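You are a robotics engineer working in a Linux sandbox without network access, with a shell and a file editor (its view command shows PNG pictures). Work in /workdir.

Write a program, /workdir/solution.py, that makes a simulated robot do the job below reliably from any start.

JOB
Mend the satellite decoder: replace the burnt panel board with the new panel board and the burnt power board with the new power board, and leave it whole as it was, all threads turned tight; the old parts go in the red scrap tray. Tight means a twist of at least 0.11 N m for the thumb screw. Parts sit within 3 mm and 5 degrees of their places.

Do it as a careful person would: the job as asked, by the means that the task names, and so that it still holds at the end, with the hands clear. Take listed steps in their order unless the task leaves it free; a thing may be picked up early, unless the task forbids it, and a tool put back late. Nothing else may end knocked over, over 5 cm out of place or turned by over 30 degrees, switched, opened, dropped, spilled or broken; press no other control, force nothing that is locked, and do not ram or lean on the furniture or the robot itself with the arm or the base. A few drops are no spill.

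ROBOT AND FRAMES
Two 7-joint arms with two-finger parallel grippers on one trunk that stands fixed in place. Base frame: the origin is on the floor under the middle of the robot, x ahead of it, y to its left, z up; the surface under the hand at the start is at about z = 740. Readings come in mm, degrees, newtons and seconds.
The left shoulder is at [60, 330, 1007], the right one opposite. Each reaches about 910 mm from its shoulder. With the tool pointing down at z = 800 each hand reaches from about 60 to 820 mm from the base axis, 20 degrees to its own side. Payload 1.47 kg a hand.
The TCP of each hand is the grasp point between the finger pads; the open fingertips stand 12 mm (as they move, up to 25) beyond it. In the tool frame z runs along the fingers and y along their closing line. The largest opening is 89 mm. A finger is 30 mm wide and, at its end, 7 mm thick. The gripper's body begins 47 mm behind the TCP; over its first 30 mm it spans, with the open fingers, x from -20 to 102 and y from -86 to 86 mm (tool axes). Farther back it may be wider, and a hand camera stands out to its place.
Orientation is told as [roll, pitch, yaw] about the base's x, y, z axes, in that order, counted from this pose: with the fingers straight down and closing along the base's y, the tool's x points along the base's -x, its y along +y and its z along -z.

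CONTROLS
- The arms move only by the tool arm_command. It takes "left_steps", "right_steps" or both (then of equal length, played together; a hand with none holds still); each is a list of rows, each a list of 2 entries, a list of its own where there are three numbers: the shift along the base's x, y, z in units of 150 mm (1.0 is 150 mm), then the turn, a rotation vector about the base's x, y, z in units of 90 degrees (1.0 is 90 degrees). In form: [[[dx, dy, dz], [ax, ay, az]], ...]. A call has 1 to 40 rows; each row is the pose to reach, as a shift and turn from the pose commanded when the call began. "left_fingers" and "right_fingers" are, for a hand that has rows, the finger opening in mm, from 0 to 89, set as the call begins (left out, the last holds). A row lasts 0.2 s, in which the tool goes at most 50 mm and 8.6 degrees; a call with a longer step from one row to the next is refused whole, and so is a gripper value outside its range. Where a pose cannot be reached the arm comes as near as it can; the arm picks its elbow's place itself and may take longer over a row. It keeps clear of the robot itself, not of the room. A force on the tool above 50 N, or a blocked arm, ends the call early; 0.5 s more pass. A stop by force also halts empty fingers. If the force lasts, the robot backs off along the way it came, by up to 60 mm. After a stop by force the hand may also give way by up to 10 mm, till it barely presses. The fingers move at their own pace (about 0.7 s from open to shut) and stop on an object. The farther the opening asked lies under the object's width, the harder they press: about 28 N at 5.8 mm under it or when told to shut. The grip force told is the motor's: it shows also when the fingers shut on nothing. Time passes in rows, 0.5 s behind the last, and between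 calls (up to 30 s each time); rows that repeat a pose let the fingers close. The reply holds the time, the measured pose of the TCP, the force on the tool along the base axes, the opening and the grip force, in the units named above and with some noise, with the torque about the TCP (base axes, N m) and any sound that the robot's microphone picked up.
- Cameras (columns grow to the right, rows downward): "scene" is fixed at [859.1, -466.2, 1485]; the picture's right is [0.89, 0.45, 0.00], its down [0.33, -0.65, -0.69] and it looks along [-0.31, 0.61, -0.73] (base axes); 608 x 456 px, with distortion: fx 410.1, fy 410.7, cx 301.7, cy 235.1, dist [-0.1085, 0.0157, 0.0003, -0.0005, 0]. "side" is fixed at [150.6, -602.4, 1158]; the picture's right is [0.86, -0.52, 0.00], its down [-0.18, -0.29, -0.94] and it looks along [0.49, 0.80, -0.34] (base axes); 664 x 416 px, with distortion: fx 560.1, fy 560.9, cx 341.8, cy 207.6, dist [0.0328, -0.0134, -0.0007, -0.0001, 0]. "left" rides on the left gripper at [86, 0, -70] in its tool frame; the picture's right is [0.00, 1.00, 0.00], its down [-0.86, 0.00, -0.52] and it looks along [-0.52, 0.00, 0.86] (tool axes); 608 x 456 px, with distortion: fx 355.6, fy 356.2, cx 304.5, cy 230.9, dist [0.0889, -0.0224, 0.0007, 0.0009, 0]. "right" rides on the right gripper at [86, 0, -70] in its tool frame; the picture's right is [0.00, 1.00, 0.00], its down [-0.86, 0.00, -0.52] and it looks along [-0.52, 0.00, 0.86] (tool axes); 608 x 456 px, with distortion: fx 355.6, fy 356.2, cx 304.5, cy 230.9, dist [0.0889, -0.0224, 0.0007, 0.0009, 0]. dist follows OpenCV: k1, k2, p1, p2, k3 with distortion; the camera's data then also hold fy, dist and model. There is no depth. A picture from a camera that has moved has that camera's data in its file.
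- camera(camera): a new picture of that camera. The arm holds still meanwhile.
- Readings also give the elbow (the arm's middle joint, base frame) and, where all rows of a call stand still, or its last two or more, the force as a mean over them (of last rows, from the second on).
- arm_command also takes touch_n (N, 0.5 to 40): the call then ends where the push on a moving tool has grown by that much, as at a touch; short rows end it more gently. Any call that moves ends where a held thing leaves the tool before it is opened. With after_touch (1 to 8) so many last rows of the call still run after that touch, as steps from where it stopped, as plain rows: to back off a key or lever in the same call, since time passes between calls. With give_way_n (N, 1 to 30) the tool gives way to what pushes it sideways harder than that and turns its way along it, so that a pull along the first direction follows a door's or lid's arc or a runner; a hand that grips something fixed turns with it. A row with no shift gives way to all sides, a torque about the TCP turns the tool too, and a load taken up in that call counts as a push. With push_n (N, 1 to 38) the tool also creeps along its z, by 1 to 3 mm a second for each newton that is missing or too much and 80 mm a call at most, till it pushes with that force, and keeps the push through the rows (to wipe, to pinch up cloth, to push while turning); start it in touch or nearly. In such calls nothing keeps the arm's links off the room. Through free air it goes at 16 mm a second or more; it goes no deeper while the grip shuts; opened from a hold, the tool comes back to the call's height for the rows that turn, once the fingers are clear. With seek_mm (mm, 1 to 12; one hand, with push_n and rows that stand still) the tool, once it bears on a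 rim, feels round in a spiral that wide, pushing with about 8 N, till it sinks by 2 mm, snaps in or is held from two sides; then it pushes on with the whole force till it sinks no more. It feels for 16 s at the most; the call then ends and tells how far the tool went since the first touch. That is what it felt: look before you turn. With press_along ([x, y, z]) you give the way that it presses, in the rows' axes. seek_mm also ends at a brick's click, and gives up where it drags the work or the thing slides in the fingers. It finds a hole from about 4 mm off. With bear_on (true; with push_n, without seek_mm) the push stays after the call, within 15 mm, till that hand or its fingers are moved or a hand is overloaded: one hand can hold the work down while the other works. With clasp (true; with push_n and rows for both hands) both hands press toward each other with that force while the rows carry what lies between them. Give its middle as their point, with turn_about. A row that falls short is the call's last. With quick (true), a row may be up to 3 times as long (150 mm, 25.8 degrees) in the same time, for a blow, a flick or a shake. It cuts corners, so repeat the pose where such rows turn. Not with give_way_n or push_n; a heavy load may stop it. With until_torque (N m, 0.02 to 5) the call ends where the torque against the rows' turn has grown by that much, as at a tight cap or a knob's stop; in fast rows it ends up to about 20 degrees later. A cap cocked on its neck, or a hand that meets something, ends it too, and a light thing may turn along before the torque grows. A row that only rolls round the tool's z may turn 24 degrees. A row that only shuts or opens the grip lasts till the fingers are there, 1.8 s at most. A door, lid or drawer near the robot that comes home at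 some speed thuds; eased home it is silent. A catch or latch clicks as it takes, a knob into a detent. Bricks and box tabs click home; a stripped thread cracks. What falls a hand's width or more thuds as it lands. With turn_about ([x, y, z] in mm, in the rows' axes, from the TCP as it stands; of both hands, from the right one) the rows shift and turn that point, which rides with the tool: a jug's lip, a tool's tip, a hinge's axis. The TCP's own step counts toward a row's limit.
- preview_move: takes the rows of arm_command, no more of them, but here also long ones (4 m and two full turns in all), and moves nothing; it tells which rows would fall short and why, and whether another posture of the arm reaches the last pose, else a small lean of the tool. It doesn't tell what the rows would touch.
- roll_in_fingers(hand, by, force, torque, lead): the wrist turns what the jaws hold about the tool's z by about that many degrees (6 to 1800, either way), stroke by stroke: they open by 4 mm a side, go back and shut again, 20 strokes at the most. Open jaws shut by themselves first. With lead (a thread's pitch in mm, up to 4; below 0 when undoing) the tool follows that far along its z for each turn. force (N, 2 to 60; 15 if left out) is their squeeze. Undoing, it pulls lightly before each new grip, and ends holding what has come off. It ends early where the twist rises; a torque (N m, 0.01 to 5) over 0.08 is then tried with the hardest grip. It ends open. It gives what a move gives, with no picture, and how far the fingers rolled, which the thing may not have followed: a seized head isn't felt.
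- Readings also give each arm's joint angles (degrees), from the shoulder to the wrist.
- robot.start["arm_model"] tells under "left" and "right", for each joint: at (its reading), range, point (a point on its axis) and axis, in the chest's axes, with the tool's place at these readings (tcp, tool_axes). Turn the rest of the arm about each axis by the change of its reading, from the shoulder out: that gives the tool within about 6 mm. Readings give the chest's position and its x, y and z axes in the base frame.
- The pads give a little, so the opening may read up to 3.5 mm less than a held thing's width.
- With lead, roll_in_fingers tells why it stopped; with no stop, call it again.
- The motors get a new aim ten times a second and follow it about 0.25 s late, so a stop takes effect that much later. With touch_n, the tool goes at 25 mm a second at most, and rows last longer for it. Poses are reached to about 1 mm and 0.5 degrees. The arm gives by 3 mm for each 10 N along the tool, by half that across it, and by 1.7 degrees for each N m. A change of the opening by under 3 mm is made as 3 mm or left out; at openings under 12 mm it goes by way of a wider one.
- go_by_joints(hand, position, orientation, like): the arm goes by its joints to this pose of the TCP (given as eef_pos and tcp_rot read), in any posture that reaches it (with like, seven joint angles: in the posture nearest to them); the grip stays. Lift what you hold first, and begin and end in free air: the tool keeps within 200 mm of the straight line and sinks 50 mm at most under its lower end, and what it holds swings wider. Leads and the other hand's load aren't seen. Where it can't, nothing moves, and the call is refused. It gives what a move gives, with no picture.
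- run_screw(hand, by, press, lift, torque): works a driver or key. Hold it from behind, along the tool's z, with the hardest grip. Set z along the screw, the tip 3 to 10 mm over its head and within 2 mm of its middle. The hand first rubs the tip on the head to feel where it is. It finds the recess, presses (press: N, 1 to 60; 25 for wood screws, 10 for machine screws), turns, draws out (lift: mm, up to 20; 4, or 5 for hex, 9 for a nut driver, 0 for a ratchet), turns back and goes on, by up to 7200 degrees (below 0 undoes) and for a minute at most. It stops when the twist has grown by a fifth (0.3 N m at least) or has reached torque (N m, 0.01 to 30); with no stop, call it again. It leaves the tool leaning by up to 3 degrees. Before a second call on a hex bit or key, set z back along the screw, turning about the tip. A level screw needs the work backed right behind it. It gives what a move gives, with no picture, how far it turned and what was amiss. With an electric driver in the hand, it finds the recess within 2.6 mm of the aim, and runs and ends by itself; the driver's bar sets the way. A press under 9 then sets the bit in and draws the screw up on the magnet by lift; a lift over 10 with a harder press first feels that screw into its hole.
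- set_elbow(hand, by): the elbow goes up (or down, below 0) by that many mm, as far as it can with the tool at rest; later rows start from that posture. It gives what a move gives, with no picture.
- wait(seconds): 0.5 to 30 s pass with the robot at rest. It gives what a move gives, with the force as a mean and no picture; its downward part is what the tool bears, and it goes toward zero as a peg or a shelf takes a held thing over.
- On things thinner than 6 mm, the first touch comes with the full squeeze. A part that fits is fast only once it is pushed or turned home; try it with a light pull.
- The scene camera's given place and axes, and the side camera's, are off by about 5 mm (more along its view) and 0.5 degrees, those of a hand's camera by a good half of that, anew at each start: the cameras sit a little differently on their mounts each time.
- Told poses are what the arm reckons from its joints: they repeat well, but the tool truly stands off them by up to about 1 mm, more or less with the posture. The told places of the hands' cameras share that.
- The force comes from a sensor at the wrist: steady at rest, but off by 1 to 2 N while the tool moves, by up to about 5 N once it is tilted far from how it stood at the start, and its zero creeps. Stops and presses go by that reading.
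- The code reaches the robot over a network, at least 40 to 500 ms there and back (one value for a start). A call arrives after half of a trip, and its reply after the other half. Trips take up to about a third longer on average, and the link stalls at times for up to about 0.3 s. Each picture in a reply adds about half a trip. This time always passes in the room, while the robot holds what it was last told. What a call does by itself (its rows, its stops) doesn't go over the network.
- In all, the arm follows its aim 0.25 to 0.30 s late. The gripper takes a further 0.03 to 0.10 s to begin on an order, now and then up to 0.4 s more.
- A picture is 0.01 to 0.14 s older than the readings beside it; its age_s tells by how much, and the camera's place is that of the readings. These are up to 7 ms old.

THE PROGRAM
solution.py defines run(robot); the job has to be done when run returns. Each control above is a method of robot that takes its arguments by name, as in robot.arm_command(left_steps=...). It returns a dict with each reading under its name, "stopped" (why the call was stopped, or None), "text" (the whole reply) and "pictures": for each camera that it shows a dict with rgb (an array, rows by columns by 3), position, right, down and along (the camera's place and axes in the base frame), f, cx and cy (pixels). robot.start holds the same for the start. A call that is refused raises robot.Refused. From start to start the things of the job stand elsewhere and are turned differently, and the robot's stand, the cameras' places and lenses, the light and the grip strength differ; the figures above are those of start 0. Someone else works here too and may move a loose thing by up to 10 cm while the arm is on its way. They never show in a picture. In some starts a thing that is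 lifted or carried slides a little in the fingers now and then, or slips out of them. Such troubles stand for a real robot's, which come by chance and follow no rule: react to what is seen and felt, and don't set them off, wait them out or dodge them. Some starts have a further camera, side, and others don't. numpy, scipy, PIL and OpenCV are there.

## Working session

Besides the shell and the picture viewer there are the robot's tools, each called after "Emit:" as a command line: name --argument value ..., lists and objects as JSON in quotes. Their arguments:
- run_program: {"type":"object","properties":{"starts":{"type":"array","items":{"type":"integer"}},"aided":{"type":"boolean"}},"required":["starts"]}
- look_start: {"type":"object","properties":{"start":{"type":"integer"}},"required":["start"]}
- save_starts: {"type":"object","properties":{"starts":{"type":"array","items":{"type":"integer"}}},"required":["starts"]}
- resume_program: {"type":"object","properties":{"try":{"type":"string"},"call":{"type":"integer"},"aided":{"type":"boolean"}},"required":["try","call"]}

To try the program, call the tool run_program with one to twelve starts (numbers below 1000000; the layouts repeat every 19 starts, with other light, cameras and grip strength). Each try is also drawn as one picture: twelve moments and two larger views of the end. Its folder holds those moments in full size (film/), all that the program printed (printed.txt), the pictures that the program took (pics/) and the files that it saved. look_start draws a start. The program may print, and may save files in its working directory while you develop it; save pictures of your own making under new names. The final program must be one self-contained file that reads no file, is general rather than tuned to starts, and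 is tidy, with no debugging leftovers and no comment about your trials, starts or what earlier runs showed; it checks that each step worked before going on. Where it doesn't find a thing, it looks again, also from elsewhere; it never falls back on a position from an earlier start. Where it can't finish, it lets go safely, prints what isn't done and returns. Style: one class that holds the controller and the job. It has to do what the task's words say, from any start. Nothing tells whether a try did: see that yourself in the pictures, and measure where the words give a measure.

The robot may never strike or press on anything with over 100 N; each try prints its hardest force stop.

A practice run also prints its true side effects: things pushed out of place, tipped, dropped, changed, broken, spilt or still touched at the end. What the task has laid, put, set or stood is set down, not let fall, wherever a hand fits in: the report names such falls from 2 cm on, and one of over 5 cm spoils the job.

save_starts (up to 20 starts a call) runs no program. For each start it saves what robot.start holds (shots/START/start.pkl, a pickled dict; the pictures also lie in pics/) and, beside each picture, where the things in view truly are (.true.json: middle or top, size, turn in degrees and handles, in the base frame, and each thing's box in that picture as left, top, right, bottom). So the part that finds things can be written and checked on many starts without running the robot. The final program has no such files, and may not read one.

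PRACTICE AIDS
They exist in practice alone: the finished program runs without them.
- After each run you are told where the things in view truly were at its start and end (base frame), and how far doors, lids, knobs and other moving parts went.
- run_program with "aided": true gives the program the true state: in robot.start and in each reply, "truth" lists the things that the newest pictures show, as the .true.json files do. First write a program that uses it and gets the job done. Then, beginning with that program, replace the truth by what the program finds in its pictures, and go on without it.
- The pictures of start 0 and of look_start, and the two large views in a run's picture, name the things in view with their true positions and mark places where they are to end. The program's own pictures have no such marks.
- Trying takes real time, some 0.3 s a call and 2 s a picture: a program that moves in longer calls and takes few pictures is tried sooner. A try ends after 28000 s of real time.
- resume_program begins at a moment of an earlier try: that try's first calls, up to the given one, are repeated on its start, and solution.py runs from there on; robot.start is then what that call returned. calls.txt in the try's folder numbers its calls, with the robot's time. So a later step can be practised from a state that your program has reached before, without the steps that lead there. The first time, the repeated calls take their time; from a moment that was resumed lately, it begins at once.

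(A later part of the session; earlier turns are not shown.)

```bash
cd /workdir && sed -n 1,420p src/d_job.py
```

```text
# ---------------------------------------------------------------- the job

HOVER = TABLE + 150  # an empty hand moves freely above this height
CLEAR = 26  # a carried thing passes over small things at this height above the table
BENCH = on_table(450, -20, -90)  # where both hands can work on the decoder
BEHIND = 175  # how far the cover is drawn back to come free of the decoder
# Places of the cover's front edge: aside, back and turned. The cover is hardly wider than the decoder, so
# one of its sides goes on first and is laid against the decoder before the other one follows.
SLIDE_ON = ([(-4, 160, 5)],
            [(-4, 141, 5), (1.5, 141, 5), (2.2, 133, 2), (2.5, 122, 0)],
            [(0, 120, 0), (0, 3, 0)])
STROKE, PITCH = 320, 0.7
TIGHT, FIRM = 0.13, 0.2  # N m: the twist that has to be felt, and the most that a last turn may give
SEEN = 0.65  # the share of a thing's edges that has to show


def sliding(aside, back, yaw):
    """The cover's pose in the decoder's frame on its way on or off: just clear of the rear wall and the table."""
    up, tilt = np.interp(back, (34, 75, 122), (11, 7.5, 4.2)), np.interp(back, (34, 75), (0, 4))
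    return shift(aside, back - 70, up) @ turn(z=yaw) @ turn(x=-tilt) @ shift(y=70)


class Mender:
    """Drives the two arms and does the job. A step that goes wrong raises RuntimeError and is tried again."""

    def __init__(self, robot):
        self.robot, self.reading = robot, robot.start
        self.arms = {hand: arm_of(robot.start, hand) for hand in HANDS}
        self.gains, self.mounts, self.held = {}, {}, {}
        self.case, self.cover = vented("decoder", DECODER), vented("cover", COVER)
        self.plug, self.tray = link_plug(), part("scrap tray", TRAY, level=True)
        self.old_panel = panel_board("burnt panel board", "brown", (0, -115), (190, -115))
        self.new_panel = panel_board("new panel board", "green", (-170, -115), (0, -115))
        self.old_power = power_board("burnt power board", "brown", (175, 18))
        self.new_power = power_board("new power board", "yellow", (-185, 18))
        self.parts = [self.case, self.cover, self.plug, self.tray,
                      self.old_panel, self.new_panel, self.old_power, self.new_power]
        for item in (self.cover, self.plug, self.old_panel, self.old_power):
            item.inside = True
        self.home = self.clutter = None
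        self.misses = []  # poses of the tool at which a grip has failed since the last good one
        self.strokes_left = dict.fromkeys(SCREWS, 8)

    # ------------------------------------------------------------ moving

    def tool(self, hand):
        pose = shift(*self.reading[hand + "_eef_pos"])
        pose[:3, :3] = Rotation.from_euler("xyz", self.reading[hand + "_tcp_rot"], degrees=True).as_matrix()
        return pose @ DOWN

    def angles(self, hand):
        return np.array(self.reading[hand + "_joint angles"])

    def opening(self, hand):
        return self.reading[hand + "_grip_width"]

    def load(self, hand):
        return -self.reading[hand + "_wrist_force"][2]

    def command(self, hand, steps, fingers=None, **options):
        """Play steps (a shift and a rotation vector each); returns why the arm stopped early, if it did."""
        options[hand + "_steps"] = (np.array(steps, float) / [[150], [90]]).tolist()
        if fingers is not None:
            options[hand + "_fingers"] = fingers
        self.reading = self.robot.arm_command(**options)
        return self.reading["stopped"]

    def follow(self, hand, poses, fingers=None, **options):
        start = self.tool(hand)
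        steps = [((pose - start)[:3, 3], turn_of(pose @ inverse(start))) for pose in poses]
        return self.command(hand, steps + steps[-1:], fingers, **options)

    def set_fingers(self, hand, opening):
        self.command(hand, np.zeros((1, 2, 3)), opening)

    def move(self, hand, goal, fingers=None, pace=40):
        stopped = self.follow(hand, poses_between(self.tool(hand), goal, pace), fingers)
        require(not stopped, stopped)

    def feel(self, hand, goal, force, pace=4):
        """Move on till the tool is there or touches something; returns how far it stays off."""
        self.follow(hand, poses_between(self.tool(hand), goal, pace), touch_n=force)
        return length((goal - self.tool(hand))[:3, 3])

    def lower(self, hand, goal, force, beyond=5, pace=2.5):
        """Line up over the goal and sink till the tool bears on something; returns its height over the goal."""
        height = (self.tool(hand) - goal)[2, 3]
        heights = np.linspace(height, -beyond, int(np.clip((height + beyond) / pace + 2, 2, 39)))
        self.follow(hand, [shift(z=z) @ goal for z in heights[1:]], touch_n=force)
        return (self.tool(hand) - goal)[2, 3]

    def rise(self, hand, height=HOVER):
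        if self.tool(hand)[2, 3] < height - 5:
            self.move(hand, at_least(height, self.tool(hand)))

    def swing(self, hand, goal):
        """Go by the joints to a pose, or a little short of it if it is just out of reach."""
        inward = unit((self.arms[hand].points[0] - goal[:3, 3]) * (1, 1, 0))
        for _ in range(6):
            angles = posture(self.arms[hand], goal)
            if angles is not None:
                break
            goal = shift(*15 * inward) @ goal
        require(angles is not None, f"the {hand} arm cannot reach its goal")
        orientation = Rotation.from_matrix((goal @ DOWN)[:3, :3]).as_euler("xyz", degrees=True)
        self.reading = self.robot.go_by_joints(hand=hand, position=goal[:3, 3].tolist(),
                                               orientation=orientation.tolist(), like=angles.tolist())
        require(not self.reading["stopped"], self.reading["stopped"])

    def travel(self, hand, goal):
        """Go by the joints, well above the table, to a pose up there; higher up if there is no such way."""
        self.rise(hand)
        try:
            self.swing(hand, goal)
        except self.robot.Refused:
            self.rise(hand, HOVER + 70)
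            self.swing(hand, goal @ shift(z=-70))
            self.move(hand, goal)

    def park(self, hand):
        goal = sight((450, 370 * SIDE[hand], TABLE), 455, 45 * SIDE[hand], -18)
        if not close(self.tool(hand), goal, 10, 5):
            self.travel(hand, goal)

    def strain(self, hand, *poses):
        """How awkward it is for a hand to take these poses one after the other."""
        arm, cost = self.arms[hand], 0.0
        before, ease = self.angles(hand), 50 if hand in self.held else 120
        for pose in poses:
            angles = posture(arm, pose)
            if angles is None:
                return np.inf
            camera = apply(pose, (102, 0, -47))
            cost += max(25 - leeway(arm, angles), 0) + (twist(arm, before, angles) / ease) ** 2
            cost += 0.3 * max(length((camera - BENCH[:3, 3])[:2] / (1, 2)) - 220, 0) + max(TABLE + 60 - camera[2], 0)
            before, ease = angles, 50
        return cost

    # ------------------------------------------------------------ looking

    def view(self, hand):
        picture = self.robot.camera(camera=hand)["pictures"][hand]
        if hand not in self.gains:
            self.gains[hand] = white_balance(picture["rgb"])
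        return view_of(picture, self.gains[hand], self.mounts.get(hand, np.eye(4)), self.opening(hand))

    def look(self, hand, point, distance, yaws=range(0, 360, 30), leans=(0, 20)):
        """Turn a hand's camera on a point; returns whether the arm can do that."""
        goals = [sight(point, distance, yaw, lean) for yaw, lean in product(yaws, leans)]
        costs = [self.strain(hand, goal) + 30 * length(goal[:2, 2]) for goal in goals]
        if min(costs) == np.inf:
            return False
        self.travel(hand, goals[np.argmin(costs)])
        if hand not in self.held and self.opening(hand) < 80:
            self.set_fingers(hand, 89)
        return True

    def survey(self, ahead=450):
        """Pictures of the whole table; notes where it is not bare."""
        views = []
        for hand in HANDS:
            self.park(OTHER[hand])
            self.look(hand, (ahead, 110 * SIDE[hand], TABLE), 455, [10 * SIDE[hand]], [-21])
            views.append(self.view(hand))
            self.park(hand)
            views.append(self.view(hand))
        self.clutter = np.max([plan([view], "table", 0) for view in views], 0) <= 0
        return views

    def where(self, item):
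        return self.case.pose @ item.seat if item.inside else item.pose

    def others(self, item):
        """The other things that are known to lie about."""
        return [other for other in self.parts
                if other is not item and other.pose is not None and not other.inside and other.grip is None]

    def candidates(self, views, item):
        alike = [area(other.shape, other.pose) for other in self.others(item)
                 if other.shape.paint[0] == item.shape.paint[0]]
        return candidates(views, item, np.any(alike, 0))

    def scenery(self, item, pose):
        """Models of the other things that are near an item at this pose."""
        near = area(item.shape, pose, 110)
        return [model(other.shape, other.pose) for other in self.others(item)
                if (near & area(other.shape, other.pose)).any()]

    def hints(self, item):
        """Where to look for a thing: where it was last, then wherever the table shows its like."""
        if item.pose is not None:
            yield floating(item, item.pose, 0)
        for ahead in (450, 380):
            yield from self.candidates(self.survey(ahead), item)[:3]

    def at_decoder(self, item, pose):
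        return (area(item.shape, pose, 15) & area(self.case.shape, self.case.pose)).any()

    def in_place(self, item):
        off = inverse(self.case.pose @ item.seat) @ item.pose
        if item is self.cover:
            off[0, 3] /= 4  # its sides leave it no play, but hide the decoder's own
        return close(off, np.eye(4), 3.2, 4)

    def inspect(self, hand, item, pose):
        """Look closely for a thing near this pose, from all round if it may not lie flat; is it there?"""
        small = item.shape.high.max() < 90
        for _ in range(3):
            aim, distance = middle_of(item, pose), 235 if small else 330
            fallen = item.paint == "brown" or (item.in_hand is not None and small)
            plain = item.level or not (fallen or self.at_decoder(item, pose))
            sides = [range(0, 360, 30)] if plain else [(yaw - 15, yaw + 15) for yaw in (0, 120, 240)]
            views = [self.view(hand) for yaws in sides if self.look(hand, aim, distance, yaws)]
            if not views:
                break
            poses, scenery = [pose] if plain else [pose, self.case.pose @ item.seat], self.scenery(item, pose)
            if fallen and len(views) > 1:
                thing = (recognise_plug if item is self.plug else recognise_fallen)(views, item, poses, scenery)
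            else:
                thing = recognise(views, item, poses + self.candidates(views[:1], item)[:4], scenery)
            if thing.score < SEEN:
                break
            pose = thing.pose
            if length(middle_of(item, pose) - aim) < 50:
                item.pose, item.view = pose, views[-1]
                return True
        return False

    def find(self, hand, item):
        """Make sure that a thing's pose is known from a close look."""
        item = self.case if item.inside else item
        if item.view is None:
            require(any(self.inspect(hand, item, pose) for pose in self.hints(item)),
                    f"the {item.name} is nowhere to be seen")
            if item is not self.case and self.in_place(item):
                self.set_inside(item, item is not self.plug)

    def confirm(self, hand, item):
        """Check from where the hand is that a thing still lies where it was found, and refine its pose."""
        item = self.case if item.inside else item
        view, thing, scenery = self.view(hand), model(item.shape, item.pose, LOOSE), self.scenery(item, item.pose)
        if not item.level:
            fit([view, item.view], [thing, *scenery], REACHES[2:])
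        thing.slack = NUDGED
        fit([view], [thing, *scenery])
        require(thing.score > (0.5 if item.paint == "brown" else SEEN), f"the {item.name} is not where it was")
        item.pose = thing.pose

    def calibrate(self, hand):
        """Find how a hand's camera sits on its mount, by looking at the decoder from all round."""
        if hand in self.mounts:
            return
        self.park(OTHER[hand])
        self.find(hand, self.case)
        views, point, arm = [], middle_of(self.case, self.case.pose), self.arms[hand]
        for yaw in (30, 120, 240, 330):
            self.look(hand, point, 300, [bearing_of(arm, point) + SIDE[hand] * yaw + off for off in (-20, 0, 20)])
            views.append(self.view(hand))
            views[-1].slack = SAME_ARM
            self.clutter &= plan(views[-1:], "table", 0) <= 0
        thing = model(self.case.shape, floating(self.case, on_table(*self.case.pose[:2, 3], yaw_of(self.case.pose)), 0), FLAT)
        mount = fit(views, [thing], REACHES, MOUNTED)
        require(thing.score > 0.75, "the decoder did not stay in place while it was measured")
        self.mounts[hand], self.case.pose = mount, thing.pose

    def measure(self, hand, item, thing):
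        """Measure a part against the decoder in the pictures of both hands."""
        views = [self.view(hand), self.view(OTHER[hand])]
        views[1].slack = OTHER_ARM
        case, scenery = model(self.case.shape, self.case.pose, KNOWN), self.scenery(self.case, self.case.pose)
        if item is self.cover:
            case, scenery = model(shape(*SHELL), self.case.pose, BRUSHED), []
            fit(views[:1], [thing, model(case.shape, case.pose)], REACHES[2:])
            thing.pose, thing.slack = by_its_slots(views[0], thing.pose), MEASURED
        fit(views, [thing, case, model(gripper(self.opening(hand)), self.tool(hand)), *scenery], REACHES[2:])
        require(case.score > SEEN, "the decoder is not where it was")
        require(thing.score > SEEN, f"the {item.name} is not where it should be")
        self.case.pose, item.pose = case.pose, thing.pose

    def measure_held(self, hand):
        item, tool = self.held[hand], self.tool(hand)
        self.measure(hand, item, model(item.shape, tool @ item.in_hand, PINCHED, tool))
        item.in_hand = inverse(tool) @ item.pose

    # ------------------------------------------------------------ handling

    def set_inside(self, item, inside):
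        item.pose, item.inside = self.case.pose @ item.seat, inside
        hidden = [box for other in self.parts if other.inside for box in repainted(other.shape, "any", other.seat[:3, 3])]
        self.case.shape = DECODER if self.cover.inside else shape(*BASE.boxes, *hidden)
        self.case.paint = "grey" if self.cover.inside else "mixed"

    def has_hold(self, hand):
        return abs(self.opening(hand) - self.held[hand].grip.width) < 1.5 + self.held[hand].grip.width / 20

    def check_hold(self, hand):
        item = self.held[hand]
        item.pose = self.tool(hand) @ item.in_hand
        require(self.has_hold(hand), f"the {hand} hand has no proper hold of the {item.name}")

    def take_hold(self, hand, item, grip):
        self.set_fingers(hand, grip.shut)
        x, _, z = (inverse(self.tool(hand)) @ self.where(item) @ grip.pose)[:3, 3]
        self.held[hand], item.grip, item.in_hand = item, grip, shift(x, 0, z) @ inverse(grip.pose)
        self.check_hold(hand)

    def let_go(self, hand):
        item = self.held.pop(hand)
        item.pose = self.tool(hand) @ item.in_hand
        self.set_fingers(hand, item.grip.opening)
        item.grip = item.view = None
        self.rise(hand)

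    def obstacles(self, item):
        return [*self.scenery(item, item.pose), model(STUDS, self.case.pose), model(TOO_LOW, shift(z=TABLE))]

    def easiest_grip(self, hand, item, goals):
        """The cost and the grip with which a hand best takes a thing to one of these poses."""
        pose, best = self.where(item), (np.inf, None)
        grips = grips_at(item, pose)
        costs = np.array([grip.cost for grip in grips], float)
        if item.view and not item.inside:
            things, covered = self.obstacles(item), (plan([item.view], "table", 4) < 0) & ~area(item.shape, pose, 5)
            for number, grip in enumerate(grips):
                tool = pose @ grip.pose
                costs[number] += covered[area(shape(*gripper(grip.opening + 10).boxes[1::4]), tool)].sum()
                costs[number] += 800 * blocked(gripper(grip.opening), tool, things)
                costs[number] += 120 * sum(length((tool - miss)[:3, 3]) < 12 for miss in self.misses)
        for cost, grip in sorted(zip(costs, grips), key=lambda choice: choice[0]):
            if cost < best[0]:
                cost += min(self.strain(hand, pose @ grip.pose) + 300,  # it can be laid aside and gripped anew
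                            *[self.strain(hand, pose @ grip.pose, goal @ grip.pose) for goal in goals])
                best = min(best, (cost, grip), key=lambda choice: choice[0])
        return best

    def pick(self, hand, item, goals):
        if self.behind_front_plate(item):
            self.tip_back(hand)
            raise RuntimeError(f"the {item.name} had to be tipped away from the front plate")
        grip = self.easiest_grip(hand, item, goals)[1]
        require(grip, f"the {hand} hand cannot grip the {item.name} as it lies")
        goal = self.where(item) @ grip.pose
        self.travel(hand, goal @ shift(z=min((HOVER - goal[2, 3]) / goal[2, 2], -100)))
        self.confirm(hand, item)
        goal = self.where(item) @ grip.pose
        self.misses.append(goal)
        self.move(hand, goal @ shift(z=-45), grip.opening, pace=20)
        if self.feel(hand, goal, 4) > 3:
            if not item.inside and item.shape.paint[0] != PAINT["grey"]:
                self.draw_out(hand, item, goal)
            raise RuntimeError(f"something is in the way of the fingers at the {item.name}")
        self.take_hold(hand, item, grip)
        self.misses.clear()

    def pick_upright(self, hand, item, goal):
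        self.pick(hand, item, [goal])
        require(item.grip.pose[2, 2] < -0.99, f"the {item.name} has to be stood upright and gripped anew")

    def draw_out(self, hand, item, tool):
        """Drag a thing under the tips of the shut fingers to where they can get round it, unless they can here."""
        things, top = self.obstacles(item), middle_of(item, item.pose) + (0, 0, 5)
        press = shift(*top + (0, 0, 24)) @ turn(z=yaw_of(tool @ DOWN)) @ DOWN

        def hindrance(way):
            pose = way @ item.pose
            grips = [blocked(gripper(grip.opening), pose @ grip.pose, things) for grip in grips_at(item, pose)]
            return (min(grips, default=1) + length(way[:3, 3]) / 100
                    + blocked(item.shape, pose, things) / 2 + blocked(gripper(0), way @ press, things) / 2)

        way = min((shift(*15 * self.case.pose[:2, :2] @ step) for step in product((0, -1, 1), repeat=2)), key=hindrance)
        if way[:3, 3].any():
            self.move(hand, tool @ shift(z=-50))
            self.move(hand, shift(z=45) @ press, 0, pace=8)
            self.lower(hand, press, 3)
            self.follow(hand, poses_between(self.tool(hand), way @ self.tool(hand), 2), push_n=4)

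    def behind_front_plate(self, item):
        """Whether a board stands in the decoder with its top edge too near to the front plate for a finger."""
        corners = apply(inverse(self.case.pose) @ self.where(item), item.shape.corners[0])
        return (np.abs(corners[np.argsort(corners[:, 2])[4:]].mean(0) - (0, -66, 30)) < (50, 8, 10)).all()

    def tip_back(self, hand):
        """Push such a board upright with the shut fingers, then pull its top edge back under their tips."""
        tool = min((self.case.pose @ shift(-22, 15, 24.3) @ turn(z=yaw) @ DOWN for yaw in (90, -90)),
                   key=lambda pose: self.strain(hand, pose))
        path = [shift(*self.case.pose[:3, 1:3] @ place) @ tool for place in (
            (-48, 130), (-48, 50), (-48, 9), (-63, 9), (-60, 9), (-60, 40), (-67, 40), (-67, 30))]
        self.travel(hand, path[0])
        self.move(hand, path[1], 0, pace=15)
        for pose in path[2:]:
            self.feel(hand, pose, 7, pace=2.5)
        self.move(hand, shift(*self.case.pose[:3, 1:3] @ (13, -1.5)) @ self.tool(hand), pace=2)

    def take_out(self, hand):
        """Draw the held part out of the decoder."""
        item = self.held[hand]
        self.move(hand, shift(z=12) @ self.tool(hand), pace=3)
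        self.check_hold(hand)
        self.set_inside(item, False)

    def skimming(self, item, pose, margin):
        """The pose at the height at which a carried thing just clears what lies about there."""
        near = area(item.shape, pose, margin)
        tops = [corners_of(other, other.pose)[:, 2].max() - TABLE + 9 for other in self.others(item)
                if (near & area(other.shape, other.pose)).any()]
        return floating(item, pose, max([CLEAR, *tops]))

    def carry(self, hand, pose):
        """Bring what a hand holds over this pose, no higher than it has to go."""
        item, arm, start = self.held[hand], self.arms[hand], self.tool(hand)
        pace = max(length((pose - item.pose)[:3, 3]) / 20, 8)
        path = [self.skimming(item, step @ item.in_hand, pace + 10) @ inverse(item.in_hand)
                for step in (start, *poses_between(start, pose @ inverse(item.in_hand), pace))]
        path[0] = at_least(start[2, 3], path[0])
        path = [at_least(max(other[2, 3] - 25 * abs(n - m) for m, other in enumerate(path)), step)
                for n, step in enumerate(path)]
        angles = posture(arm, path[-1])
        require(angles is not None, f"the {hand} arm cannot bring the {item.name} to its goal")
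```

```bash
cd /workdir && sed -n 420,790p src/d_job.py
```

```text
        require(angles is not None, f"the {hand} arm cannot bring the {item.name} to its goal")
        if path[0][2, 3] > start[2, 3] + 1:
            self.move(hand, path[0], pace=15)
        if abs(twist(arm, self.angles(hand), angles)) < 155:
            self.follow(hand, path[1:])
            self.check_hold(hand)
        if not close(self.tool(hand), path[-1], 8, 3):
            self.travel(hand, at_least(HOVER + 20, path[-1]))
            self.move(hand, path[-1])
        self.check_hold(hand)

    def carry_along(self, hand):
        """Take the held part along its route into the decoder or out of it."""
        for place in self.held[hand].route:
            self.carry(hand, self.case.pose @ shift(*place))

    def set_down(self, hand, pose, leeway=5):
        item = self.held[hand]
        goal = pose @ inverse(item.in_hand)
        if self.tool(hand)[2, 3] > goal[2, 3] + 45:
            self.move(hand, shift(z=35) @ goal)
        height = self.lower(hand, goal, max(self.load(hand), 0) + 2.5, beyond=8, pace=4)
        self.check_hold(hand)
        require(height < leeway, f"the {item.name} has come down on something")
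        self.let_go(hand)

    def slide_cover(self, hand, places):
        """Move the held cover along the decoder; if the table is bare, too low for a fall to throw its screws out."""
        behind = floating(self.cover, self.case.pose @ shift(y=BEHIND), 0)
        lowest = 0 if close(behind, self.cover_spot(), 10, 3) else self.skimming(self.cover, behind, 8)[2, 3]
        edge = inverse(self.case.pose) @ self.tool(hand) @ self.cover.in_hand @ shift(y=-70)
        places, path = [(edge[0, 3], edge[1, 3] + 70, yaw_of(edge)), *places], []
        for start, goal in zip(places, places[1:]):
            path += [start, start, *np.linspace(start, goal, int(abs(goal[1] - start[1]) / 12) + 2)]
        self.follow(hand, [at_least(lowest, self.case.pose @ sliding(*place)) @ inverse(self.cover.in_hand)
                           for place in path])
        self.check_hold(hand)

    def carry_cover(self, hand, pose):
        """Slide the held cover off the decoder, as far as it is still on it, and bring it over a pose."""
        place = inverse(self.case.pose) @ self.cover.pose
        if close(place, sliding(0, np.clip(place[1, 3], 0, BEHIND), 0), 18, 8) and abs(place[2, 0]) < 0.05:
            self.slide_cover(hand, [(0, BEHIND, 0)])
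        if not close(self.cover.pose, pose, 15, 6):
            self.carry(hand, pose)

    def free_spot(self, hand, item, wanted, margin=45, reach=150, room=None):
        """The pose near the wanted one at which a thing, and any room that it needs, has the table to itself."""
        taken = ndimage.binary_opening(self.clutter & ~area(DECODER, self.home, 15) & ~area(DECODER, self.case.pose, 15))
        for other in self.others(item):
            taken |= area(other.shape, other.pose)
        away = length(CELLS - wanted[:2, 3], axis=2)
        under, around, beside = (mean_under(taken, body, axes_of(wanted), outer=rim)
                                 for body, rim in ((item.shape, 3), (item.shape, margin), (room or item.shape, 10)))
        stretch = np.maximum(length(CELLS - self.arms[hand].points[0, :2], axis=2) - 700, 0)
        cost = away + 1e5 * under + 4000 * around + 130 * (beside > 0.001) + 5 * stretch
        cell = np.unravel_index(np.where(away < reach, cost, np.inf).argmin(), away.shape)
        return floating(item, wanted if away[cell] < CELL else shift(*CELLS[cell] - wanted[:2, 3]) @ wanted, 0)

    def lay_aside(self, hand):
        """Put the held thing down on a free part of the table, so that it can be taken up afresh."""
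        item, tool = self.held[hand], self.tool(hand)
        near = tool[:2, 3] if item is self.case else (400, 260 * SIDE[hand])
        goals = [shift(*near, TABLE + 70) @ turn(z=yaw_of(tool @ DOWN) + yaw) @ item.grip.lean @ DOWN
                 for yaw in ([0] if item is self.case else range(0, 360, 30))]
        spot = self.free_spot(hand, item, min(goals, key=lambda goal: self.strain(hand, goal)) @ item.in_hand)
        self.carry(hand, spot)
        self.set_down(hand, spot, leeway=np.inf)

    def snap_in(self, hand):
        """Push the held plug home; returns whether it is fast, by its snap or else by a light pull."""
        self.lower(hand, self.tool(hand), 26, beyond=22, pace=1)
        snapped, home = "snap" in self.reading["text"], self.tool(hand)
        if not snapped:
            self.move(hand, shift(z=6) @ home, pace=2)
        return (snapped or self.load(hand) > 2) and self.lower(hand, home, max(self.load(hand), 0) + 4) < 3

    def line_up(self, hand):
        """Bring the held part over its place in the decoder, and the other hand's camera to where it sees that."""
        item, watcher = self.held[hand], OTHER[hand]
        if item is self.cover:
            self.carry_cover(hand, self.case.pose @ shift(y=BEHIND))
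            self.look(watcher, apply(self.case.pose, (-100, 60, 30)), 350, [-70, -80], [22])
            for places in SLIDE_ON:
                self.measure_held(hand)
                self.slide_cover(hand, places)
        else:
            self.carry_along(hand)
            self.carry(hand, self.case.pose @ item.seat)
            self.look(watcher, apply(self.case.pose @ item.seat, (0, 0, 20)), 350,
                      [180 + SIDE[watcher] * yaw for yaw in (45, 60)], [33])
            self.measure_held(hand)

    def seat(self, hand):
        """Put the held part into its place in the decoder, while the other hand watches."""
        item = self.held[hand]
        self.line_up(hand)
        for aside in ((0, 0), (0, 0), (0.8, 0.8), (-0.8, 0.8), (0.8, -0.8), (-0.8, -0.8)):
            self.move(hand, self.case.pose @ shift(z=item.entry + 7) @ item.seat @ inverse(item.in_hand), pace=15)
            self.measure_held(hand)
            height = self.lower(hand, self.case.pose @ shift(*aside) @ item.seat @ inverse(item.in_hand), 3.5)
            self.check_hold(hand)
            if (height < item.entry + 2 and self.snap_in(hand)) if item is self.plug else height < 2.7:
                break
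            self.move(hand, shift(z=item.entry + 12 - height) @ self.tool(hand), pace=8)
        else:
            raise RuntimeError(f"the {item.name} does not go in")
        self.let_go(hand)
        self.measure(hand, item, model(item.shape, self.case.pose @ item.seat, SETTLED))
        require(self.in_place(item), f"the {item.name} does not sit right")
        self.set_inside(item, True)

    def hand_over(self, giver):
        """Pick up the new panel board and pass it to the other hand, which takes it by its top."""
        item, taker = self.new_panel, OTHER[giver]
        flat, face = abs(item.pose[2, 1]) > 0.9 and item.pose[2, 3] < TABLE + 13, 0 if item.pose[2, 1] > 0 else 180
        poses = [floating(item, on_table(420, 170, yaw) @ turn(x=45) @ turn(z=face), 62) for yaw in range(-60, 61, 15)]
        self.pick(giver, item, poses)
        edges = item.grip
        top = next((grip for grip in item.grips[:6] if ((inverse(edges.pose) @ grip.pose)[0, ::3] < (0, -43)).all()), None)
        require(flat and top, f"the {item.name} has to be laid down and gripped anew")
        self.carry(giver, min(poses, key=lambda pose: self.strain(giver, pose @ edges.pose) + self.strain(
            taker, pose @ top.pose, self.case.pose @ item.seat @ top.pose)))
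        self.set_fingers(taker, 24)
        self.travel(taker, item.pose @ top.pose @ shift(z=-90))
        views = [self.view(taker), self.view(giver)]
        views[1].slack = OTHER_ARM
        thing = model(item.shape, item.pose, np.add(PINCHED, 1), self.tool(giver))
        fit(views, [thing, *[model(gripper(self.opening(hand)), self.tool(hand)) for hand in HANDS]], REACHES[2:])
        require(thing.score > SEEN, f"the {item.name} has shifted in the fingers")
        item.pose = thing.pose
        self.move(taker, item.pose @ top.pose @ shift(z=-20), pace=20)
        require(self.feel(taker, item.pose @ top.pose, 5) < 3, f"the fingers have run into the {item.name}")
        self.set_fingers(taker, top.shut)
        require(abs(self.opening(taker) - top.width) < 1.6, f"the {taker} hand has missed the {item.name}'s edge")
        self.held[taker], item.grip, item.in_hand = self.held.pop(giver), top, inverse(top.pose)
        self.set_fingers(giver, edges.opening)
        self.move(giver, self.tool(giver) @ shift(z=-80))
        self.park(giver)
        self.check_hold(taker)

    # ------------------------------------------------------------ the thumb screws

    def reach_screw(self, hand, screw, way):
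        """Put the open fingers round a screw's head, with the wrist wound up for a stroke."""
        self.park(OTHER[hand])
        self.find(hand, self.case)
        grip = (*screw, SCREW_TOP + 14)
        wound = turn(z=bearing_of(self.arms[hand], apply(self.case.pose, grip)) + 180 - way * STROKE / 2) @ DOWN
        self.travel(hand, shift(*apply(self.case.pose, grip) + (0, 0, 130)) @ wound)
        self.confirm(hand, self.case)
        goal = shift(*apply(self.case.pose, grip)) @ wound
        self.move(hand, shift(z=24) @ goal, 28, pace=30)
        require(self.feel(hand, goal, 4) < 3, "something is in the way of the fingers at the screw")

    def stroke(self, hand, way, fingers, **options):
        """Set the fingers, then turn along the thread: 1 undoes, -1 does up."""
        shares = way * np.clip(np.arange(-3, 15) / 14, 0, 1)
        stopped = self.command(hand, [((0, 0, k * PITCH * STROKE / 360), (0, 0, k * STROKE)) for k in shares],
                               fingers, **options)
        require(options or not stopped, stopped)
        require(fingers or abs(self.opening(hand) - 16) < 3, "the screw's head is not between the fingers")
        return stopped

    def unscrew(self, hand, screw):
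        """Undo a screw and leave it standing in the cover's hole."""
        self.reach_screw(hand, screw, 1)
        if not self.strokes_left[screw]:  # one that has dropped back into its thread needs a turn inward first
            self.stroke(hand, 1, 28)
            self.stroke(hand, -1, 0)
            self.strokes_left[screw] = 2
        while self.strokes_left[screw]:
            self.stroke(hand, 1, 0)
            self.strokes_left[screw] -= 1
            if self.strokes_left[screw]:
                self.stroke(hand, -1, 28)
        self.set_fingers(hand, 28)

    def roll(self, hand, by, torque):
        """Do up a screw with the hardest grip; returns whether the twist has risen to this torque."""
        self.reading = self.robot.roll_in_fingers(hand=hand, by=by, torque=torque, lead=PITCH)
        return "rose to the torque" in self.reading["text"]

    def tighten(self, screw, hand="right"):
        self.reach_screw(hand, screw, -1)
        for _ in range(9):
            if self.stroke(hand, -1, 0, until_torque=0.08):
                break
            self.stroke(hand, 1, 28)
        require(any(self.roll(hand, 720, TIGHT) for _ in range(3)), "the screw has not come tight")
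        self.roll(hand, 60, FIRM)

    # ------------------------------------------------------------ the steps

    def look_round(self):
        views = self.survey()
        for item in (self.case, self.tray, self.new_panel, self.new_power):
            item.pose = next(iter(self.candidates(views, item)), None)
        require(self.case.pose is not None, "no decoder is to be seen")

    def move_decoder(self, wanted, *leeway):
        hand = min(HANDS, key=lambda hand: self.easiest_grip(hand, self.case, [wanted])[0])
        self.calibrate(hand)
        self.find(hand, self.case)
        if self.home is None:
            self.home = self.case.pose
        goal = self.free_spot(hand, self.case, wanted, *leeway)
        self.pick(hand, self.case, [goal])
        self.carry(hand, goal)
        self.set_down(hand, goal)
        self.find(hand, self.case)
        require(close(self.case.pose, goal, 8, 5), "the decoder does not stand where it was put")

    def fetch_decoder(self):
        self.move_decoder(BENCH, 45, 150, shape(*DECODER.boxes, *repainted(COVER, "any", (0, BEHIND, 0))))

    def return_decoder(self):
        self.survey()
        self.move_decoder(self.home, 0, 40)

    def cover_spot(self):
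        return self.free_spot("right", self.cover, self.case.pose @ shift(y=BEHIND), 5, 400)

    def take_cover_off(self, hand="right"):
        self.park(OTHER[hand])
        self.find(hand, self.cover)
        if self.cover.inside:
            for screw in SCREWS:
                self.unscrew(hand, screw)
        self.pick(hand, self.cover, [self.cover_spot()])
        if self.cover.inside:
            start = self.tool(hand)
            self.move(hand, shift(z=8) @ start, pace=3)
            if self.load(hand) > 3.8:
                self.lower(hand, start, 8)
                raise RuntimeError("a screw still holds the cover")
            self.set_inside(self.cover, False)
        self.carry_cover(hand, self.cover_spot())
        self.set_down(hand, self.cover_spot())
        self.case.view = None

    def pull_plug(self, hand="right"):
        helper = OTHER[hand]
        self.find(hand, self.case)
        self.find(hand, self.plug)
        spot = self.free_spot(hand, self.plug, on_table(490, -240, -90))
        self.pick_upright(hand, self.plug, spot)
        if self.plug.inside:
            press = self.case.pose @ shift(-57, 17, 37.6) @ turn(z=90) @ turn(x=-35) @ DOWN @ shift(z=-24)
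            press = min((press, press @ turn(z=180)), key=lambda pose: self.strain(helper, pose))
            self.travel(helper, press @ shift(z=-100))
            self.move(helper, shift(z=12) @ press, 0, pace=20)
            require(abs(self.lower(helper, press, 5)) < 6, "the decoder is not under the hand that holds it down")
            self.move(helper, shift(z=-6) @ self.tool(helper), pace=2)
            self.take_out(hand)
            self.move(helper, shift(z=30) @ self.tool(helper) @ shift(z=-80))
            self.park(helper)
        self.carry(hand, spot)
        self.set_down(hand, spot)

    def bare_floor(self, view):
        """The cells of the tray's floor on which nothing lies."""
        return area(TRAY_FLOOR, self.tray.pose) & (plan([view], "red", 4) >= 0)

    def scrap(self, item, hand="right"):
        self.park(OTHER[hand])
        self.find(hand, self.tray)
        if item is self.old_power and item.inside and len(self.misses) > 1:  # it may have been pushed off its pins
            self.set_inside(item, False)
        self.find(hand, item)
        pose = self.where(item)
        if (np.abs(middle_of(item, inverse(self.tray.pose) @ pose)) < (85, 55, 25)).all():
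            return
        bare = self.bare_floor(self.tray.view)
        lying = turn(z=-yaw_of(pose)) @ shift(*-middle_of(item, pose)) @ pose
        places = [floating(item, self.tray.pose @ shift(x, y) @ turn(z=yaw) @ lying, 4)
                  for x, y, yaw in product((-50, -20, 20, 50), (-30, 0, 30), range(0, 360, 90))]
        places = [place for place in places
                  if (np.abs(corners_of(item, inverse(self.tray.pose) @ place))[:, :2] < (88, 58)).all()]
        self.pick(hand, item, places)
        if item.inside:
            self.take_out(hand)
            self.carry_along(hand)
        place = min(places, key=lambda place: self.strain(hand, place @ item.grip.pose)
                    - 400 * bare[area(item.shape, place, 4)].mean())
        self.carry(hand, place)
        view, around = self.view(hand), area(item.shape, place, 40) & bare
        floor = np.insert(CELLS[around], 2, TABLE + 4, 1)
        hidden = cast(view.eye[:3, 3], floor, [model(item.shape, item.pose)])[1] < 1
        require(np.mean(self.bare_floor(view)[around] | hidden) > 0.7, "the tray is not where it was")
        self.set_down(hand, place, leeway=20)
        self.tray.view = None
        self.find(hand, self.tray)
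        require(self.bare_floor(self.tray.view).sum() < bare.sum() - 60, f"the {item.name} is not in the tray")

    def put_in(self, item, hand):
        self.park(OTHER[hand])
        self.find(hand, item)
        if item.inside:
            return
        if not self.at_decoder(item, item.pose):
            if item is self.cover:
                self.case.view = None  # the cover will hide the decoder, so this hand measures it beforehand
            self.find(hand, self.case)
        if item is self.new_panel:
            self.hand_over(hand)
            self.seat(OTHER[hand])
        else:
            self.pick_upright(hand, item, self.case.pose @ item.seat)
            self.seat(hand)

    def clear_hands(self):
        """Put down what the hands hold, draw them back, and take no thing's place for granted any more."""
        for hand in sorted(HANDS, key=lambda hand: hand in self.held):
            item = self.held.get(hand)
            if item is None:
                self.set_fingers(hand, min(self.opening(hand) + 14, 89))
                if self.tool(hand)[2, 3] < HOVER - 5:
                    self.move(hand, self.tool(hand) @ shift(z=-60))
            elif item.inside or not self.has_hold(hand):
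                self.let_go(hand)
            elif item is self.cover:
                self.carry_cover(hand, self.cover_spot())
                self.set_down(hand, self.cover_spot(), leeway=np.inf)
            else:
                self.lay_aside(hand)
            self.park(hand)
        for item in self.parts:
            item.view = None

    def steps(self):
        return [("find the decoder", self.look_round),
                ("bring the decoder within reach of both hands", self.fetch_decoder),
                *[(f"set up the {hand} camera", self.calibrate, hand) for hand in HANDS],
                ("take the cover off", self.take_cover_off),
                ("pull the link plug", self.pull_plug),
                ("put the burnt panel board in the tray", self.scrap, self.old_panel),
                ("fit the new panel board", self.put_in, self.new_panel, "left"),
                ("put the link plug back", self.put_in, self.plug, "right"),
                ("put the burnt power board in the tray", self.scrap, self.old_power),
                ("fit the new power board", self.put_in, self.new_power, "left"),
                ("put the cover back", self.put_in, self.cover, "right"),
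                *[(f"tighten thumb screw {number}", self.tighten, screw) for number, screw in enumerate(SCREWS, 1)],
                ("put the decoder back where it stood", self.return_decoder),
                ("draw the hands clear", self.clear_hands)]

    def attempt(self, name, action, *arguments):
        try:
            action(*arguments)
            return True
        except (RuntimeError, ValueError, self.robot.Refused) as trouble:
            print(f"Trying to {name}: {trouble}")
            return False

    def mend(self):
        steps = self.steps()
        for done, step in enumerate(steps):
            for _ in range(12):
                if self.attempt(*step):
                    break
                self.attempt("draw the hands clear", self.clear_hands)
            else:
                print("Not done:", "; ".join(name for name, *_ in steps[done:]))
                return
        print("The decoder is mended.")


def run(robot):
    Mender(robot).mend()
```

```bash
cd /workdir && cat src/c_arm.py && python dev/rep.py 050
```

```text
# ---------------------------------------------------------------- the arms

def arm_of(start, hand):
    told = start["arm_model"][hand]
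    chest, tool = shift(*start["chest position"]), shift(*told["tcp"])
    chest[:3, :3] = Rotation.from_matrix(np.transpose(start["chest axes"])).as_matrix()
    tool[:3, :3] = Rotation.from_matrix(np.transpose(told["tool_axes"])).as_matrix()
    return SimpleNamespace(points=apply(chest, told["point"]), axes=unit(apply(axes_of(chest), told["axis"])),
                           angles=np.array(told["at"]), ends=np.array(told["range"]), tool=chest @ tool)


def forward(arm, angles):
    """The tool's pose at these joint angles, and a point and the direction of each joint's axis."""
    pose, points, axes = np.eye(4), [], []
    for point, axis, angle in zip(arm.points, arm.axes, angles - arm.angles):
        points.append(apply(pose, point))
        axes.append(pose[:3, :3] @ axis)
        joint = turn(*axis * angle)
        joint[:3, 3] = point - apply(joint, point)
        pose = pose @ joint
    return pose @ arm.tool, np.array(points), np.array(axes)


def bearing_of(arm, point):
    return np.degrees(np.arctan2(*(point - arm.points[0])[1::-1]))


def posture(arm, goal):
    """Joint angles, elbow up, that reach a pose of the tool; None where there are none."""
    bearing = bearing_of(arm, goal[:3, 3]) * arm.axes[0, 2]
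    for swivel in (0, 25, -25):
        angles = np.array([bearing, 10, swivel, 90, 0, 80, 0], float)
        pose, _, axes = forward(arm, angles)
        angles[6] = turn_of(goal @ inverse(pose)) @ axes[6]
        for _ in range(20):
            pose, points, axes = forward(arm, angles)
            miss = np.r_[(goal - pose)[:3, 3] / 300, np.radians(turn_of(goal @ inverse(pose)))]
            if length(miss) < 1e-3:
                break
            rates = np.c_[np.cross(axes, pose[:3, 3] - points) / 300, axes].T * (1, 1, 0, 1, 1, 1, 1)
            change = np.degrees(np.linalg.solve(rates.T @ rates + 1e-4 * np.eye(7), rates.T @ miss))
            angles = wrap(angles + change * min(1, 25 / np.abs(change).max()))
        else:
            return None
        if leeway(arm, angles) > 3:
            return angles
    return None


def leeway(arm, angles):
    """By how many degrees a posture stays off the joints' ends and off the stretched elbow."""
    return min((angles - arm.ends[:, 0]).min(), (arm.ends[:, 1] - angles).min(), angles[3] - 15)


def twist(arm, a, b):
    """About how far the tool turns about the vertical on its way from one posture to another."""
    return (b - a) @ forward(arm, (a + b) / 2)[2][:, 2]
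050_start93 The decoder is mended. | 
     127 SLIP burnt panel board (240 109 z4 y-1 t90) 
     152 SLIP stopped in row 3 (right hand): the held thing left the tool; the commanded pose is now the measured one ? 
     236 DROP link plug (156 -22 z5 y-31 t21) 
     284 DROP burnt power board (128 20 z28 y0 t30) 
     307 DROP burnt power board (180 89 z12 y-4 t0) 325 right arm cannot bring OW to its goal; 346 right arm cannot bring OW to its goal; 367 right arm cannot bring OW to its goal; 388 right arm cannot bring OW to its goal; 409 right arm cannot bring OW to its goal; 430 right arm cannot bring OW to its goal; 451 right arm cannot bring OW to its goal; 
     498 DROP new power board (-64 16 z27 y-5 t12)
050_start94 Not done: put the burn | 
     113 DROP link plug (142 -19 z5 y-147 t21) 131 LP UP; 
     233 DROP link plug (144 -76 z5 y5 t21) 258 BLOCK LP; 275 LP UP; 
     301 DROP link plug (146 -64 z5 y-28 t21) 
     349 DROP burnt power board (45 5 z31 y-13 t5) 
     372 DROP burnt power board (73 2 z28 y-5 t134) 391 right hand cannot grip OW as it lies; 407 right NOHOLD OW; 425 right NOHOLD OW; 443 right NOHOLD OW; 456 right hand cannot grip OW as it lies; 467 right hand cannot grip OW as it lies; 478 right hand cannot grip OW as it lies; 489 right hand cannot grip OW as it lies; 500 right hand cannot grip OW as it lies; 516 right NOHOLD OW;
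050_start95 Not done: put the link | 
     115 DROP link plug (218 45 z5 y1 t21) 
     171 SLIP stopped (left hand): the held thing left the tool; the commanded pose is now the measured one ? 
     245 DROP link plug (127 -22 z5 y2 t21) 264 BLOCK LP; 284 BLOCK LP; 296 right arm cannot reach its goal; 305 right arm cannot reach its goal; 314 right arm cannot reach its goal; 323 right arm cannot reach its goal; 332 right arm cannot reach its goal; 341 right arm cannot reach its goal; 350 right arm cannot reach its goal; 359 right arm cannot reach its goal; 368 right arm cannot reach its goal;
050_start96 The decoder is mended. | 
     113 DROP link plug (74 -34 z20 y57 t172) 134 BLOCK LP; 156 BLOCK LP; 191 LP UP; 248 left NOHOLD NP; 
     318 DROP link plug (171 -23 z5 y1 t21) 
     341 DROP link plug (41 -47 z33 y1 t77) 357 LP UP; 
     415 DROP burnt power board (146 11 z12 y1 t0)
050_start97 The decoder is mended. | 
     213 DROP burnt power board (-46 15 z27 y-1 t12) 
     256 DROP new power board (-80 17 z30 y9 t20)
050_start98 Not done: pull the lin | 91 cover has come down on something; 
     129 DROP link plug (91 -19 z22 y168 t90) 146 BLOCK LP; 165 LP UP; 
     191 DROP link plug (164 43 z10 y-15 t180) 208 BLOCK LP; 226 BLOCK LP; 244 BLOCK LP; 262 BLOCK LP; 280 BLOCK LP; 298 BLOCK LP; 316 BLOCK LP; 334 BLOCK LP;
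050_start99 Not done: pull the lin | 
     114 DROP link plug (156 -120 z12 y-98 t90) 148 LP UP; 164 right arm cannot reach its goal; 175 right arm cannot reach its goal; 186 right arm cannot reach its goal; 
     205 SLIP stopped (right hand): the held thing left the tool; the commanded pose is now the measured one ? 236 BLOCK LP; 254 BLOCK LP; 272 BLOCK LP; 290 BLOCK LP; 308 BLOCK LP; 326 BLOCK LP;
050_start100 Not done: put the link | 
     190 DROP link plug (252 -53 z12 y59 t90) 223 LP UP; 239 right arm cannot reach its goal; 250 right arm cannot reach its goal; 261 right arm cannot reach its goal; 272 right arm cannot reach its goal; 283 right arm cannot reach its goal; 294 right arm cannot reach its goal; 305 right arm cannot reach its goal; 316 right arm cannot reach its goal; 327 right arm cannot reach its goal; 338 right arm cannot reach its goal;
```

```bash
cd /workdir && W=170 dev/lg 050_start100 200 252 'fit confirm|scrap tray|rise' | cut -c1-200 | tail -60
```

```text
200 t459 travel>swing r 442.6 -140.8 902.6 | 0 0 -135 F 0.9 0.4 -0.5 Tz 0.01 w 88.4 0 q 3 -19 
 recognise link plug 3 1s 0.62 0.00 [ 408.2 -273.8 757.4] yaw -163.7 tilt [103. -23.3]
202 t464 travel>swing r 472.0 -392.4 1106.2 | 0 18 -45 F 0.7 0.5 -1.2 Tz 0.04 w 88.4 0 q -18 -149 
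203 t465 travel>swing l 499.2 117.0 1104.9 | 0 21 10 F -0.6 -0.9 0.4 Tz -0.03 w 88.8 0 q 2 -147 
205 t468 travel>swing l 472.5 390.4 1107.1 | 0 18 45 F -0.1 -0.8 0.5 Tz -0.01 w 88.8 0 q -12 -148 
207 t469 travel>swing r 499.6 -117.4 1105.1 | 0 21 -10 F 1.2 0.3 -0.2 Tz 0.02 w 88.4 0 q 0 -148 
209 t471 travel>swing r 471.8 -392.3 1107.1 | 0 18 -45 F 0.4 -0.2 -0.5 Tz 0.0 w 88.8 0 q -3 -148 
211 t474 travel>swing r 397.5 -272.8 903.2 | 0 0 -15 F 0.4 0.2 -0.6 Tz 0.01 w 88.4 0 q -1 -155 
213 t479 travel>swing r 400.0 -274.3 903.5 | 0 0 135 F 0.3 0.3 -0.2 Tz 0.0 w 88.4 0 q 1 54 
215 t482 travel>swing r 400.3 -271.7 903.2 | 0 0 -135 F 0.6 0.3 -0.5 Tz 0.01 w 88.4 0 q -1 -35 
 recognise link plug 3 1s 0.97 0.00 [ 386. -262.9 752. ] yaw -1.7 tilt [-4.9 89.3]
217 t485 travel>swing r 465.4 9.9 1004.5 | 0 0 -120 F 0.2 0.2 -0.6 Tz 0.01 w 88.4 0 q 3 -20 
 recognise decoder 1 1s 0.96 0.35 [449.8 -21.3 740. ] yaw -90.5 tilt [-0. -0.]
219 t488 travel>swing r 440.7 -271.1 890.0 | 0 -14 -176 F 0.7 0.6 0.1 Tz 0.01 w 88.4 0 q -12 3 
221 t490 pick>move r 422.8 -272.0 815.7 | 0 -14 -175 F 0.7 0.3 -0.2 Tz 0.01 w 45.2 0 q -11 2 
222 t493 pick>feel r 411.1 -273.5 771.9 | 0 -14 -176 F 0.6 0.3 -0.1 Tz -0.01 w 45.2 0 q -11 0 
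223 t494 take_hold>set_fingers r 411.2 -273.5 772.1 | 0 -14 -176 F 0.6 0.3 -0.2 Tz -0.01 w 36.0 28 q -11 0 
 T link plug [(398, -274, 752, -39, 90)]
!!!!! 223 RuntimeError('the link plug has to be stood upright and gripped anew')
===== draw the hands clear 223
224 t496 clear_hands>set_fingers l 472.3 392.0 1106.9 | 0 18 45 F 0.2 -0.5 0.5 Tz -0.02 w 88.8 0 q -13 -149 
 T link plug [(398, -274, 752, -37, 90)]
225 t498 carry>move r 410.8 -273.5 798.8 | 0 -14 -176 F 0.6 0.2 -0.7 Tz 0.0 w 36.0 28 q -11 2 
 T link plug [(397, -274, 779, -37, 90)]
226 t502 lay_aside>carry r 332.1 -279.3 794.8 | 0 65 95 F 0.1 -0.1 -0.9 Tz 0.01 w 36.0 28 q 39 173 
 T link plug [(334, -296, 778, -86, 11)]
227 t504 set_down>lower r 332.7 -279.6 768.1 | -1 65 94 F 0.2 -0.2 -0.1 Tz 0.06 w 36.0 28 q 29 175 TOUCH
 T link plug [(334, -297, 751, -86, 11)]
228 t505 let_go>set_fingers r 332.6 -279.6 768.0 | -1 65 94 F -0.1 -0.3 -0.6 Tz 0.03 w 45.2 0 q 29 175 
 T link plug [(332, -294, 745, -86, 21)]
230 t514 travel>swing r 472.0 -392.3 1107.4 | 0 18 -45 F 1.0 0.4 -0.5 Tz 0.03 w 45.2 0 q 9 -148 
===== put the link plug back 230
231 t516 travel>swing r 332.1 -297.4 903.6 | 0 0 -15 F 0.4 0.3 -0.4 Tz 0.0 w 45.2 0 q 0 -158 
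232 t517 look>set_fingers r 332.1 -297.3 903.5 | 0 0 -15 F 0.5 0.5 -0.4 Tz 0.0 w 88.8 0 q 0 -158 
234 t522 travel>swing r 335.5 -298.7 903.7 | 0 0 135 F 0.8 0.4 -0.4 Tz -0.01 w 88.8 0 q 0 51 
236 t525 travel>swing r 335.3 -296.3 903.6 | 0 0 -135 F 0.6 0.4 -0.7 Tz 0.01 w 88.8 0 q 0 -38 
 recognise link plug 3 1s 0.99 0.00 [ 346.9 -293.2 738.4] yaw -85.9 tilt [18.8 -0.9]
238 t529 travel>swing r 465.2 10.0 1004.1 | 0 0 -120 F 0.5 0.3 -0.3 Tz 0.0 w 88.8 0 q 6 -19 
 recognise decoder 1 1s 0.96 0.36 [449.6 -21.5 740. ] yaw -90.5 tilt [-0. -0.]
!!!!! 239 RuntimeError('the right arm cannot reach its goal')
===== draw the hands clear 239
240 t532 clear_hands>set_fingers l 472.4 391.7 1106.9 | 0 18 45 F 0.1 -0.8 0.5 Tz -0.03 w 88.8 0 q -12 -149 
241 t533 clear_hands>set_fingers r 465.9 10.7 1004.1 | 0 0 -120 F 0.4 0.1 -0.4 Tz 0.01 w 88.8 0 q 6 -19 
242 t536 travel>swing r 472.1 -391.9 1107.1 | 0 18 -45 F 0.8 -0.1 -0.2 Tz 0.01 w 88.8 0 q -13 -149 
===== put the link plug back 242
243 t539 travel>swing r 328.7 -293.6 902.3 | 0 0 -15 F 0.4 0.3 -0.5 Tz 0.0 w 88.8 0 q -1 -157 
245 t544 travel>swing r 331.8 -295.1 902.6 | 0 0 135 F 0.3 0.3 -0.6 Tz -0.01 w 88.8 0 q 0 52 
247 t546 travel>swing r 331.7 -292.7 902.5 | 0 0 -135 F 0.2 0.2 0.1 Tz -0.01 w 88.8 0 q -1 -37 
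 recognise link plug 3 1s 0.99 0.00 [ 347.2 -293.2 738.4] yaw -86.0 tilt [20.1 -0.3]
249 t550 travel>swing r 479.2 -3.8 1004.5 | 0 0 -150 F 0.7 0.3 -0.6 Tz 0.01 w 88.8 0 q 0 8 
 recognise decoder 1 1s 0.93 0.34 [449.9 -21.5 740. ] yaw -90.5 tilt [-0. -0.]
!!!!! 250 RuntimeError('the right arm cannot reach its goal')
===== draw the hands clear 250
251 t553 clear_hands>set_fingers l 472.4 391.8 1106.9 | 0 18 45 F 0.0 -0.4 0.7 Tz -0.03 w 88.8 0 q -12 -149 
252 t555 clear_hands>set_fingers r 479.1 -3.7 1004.4 | 0 0 -150 F 0.6 0.3 -0.5 Tz 0.01 w 88.8 0 q 0 8 
```

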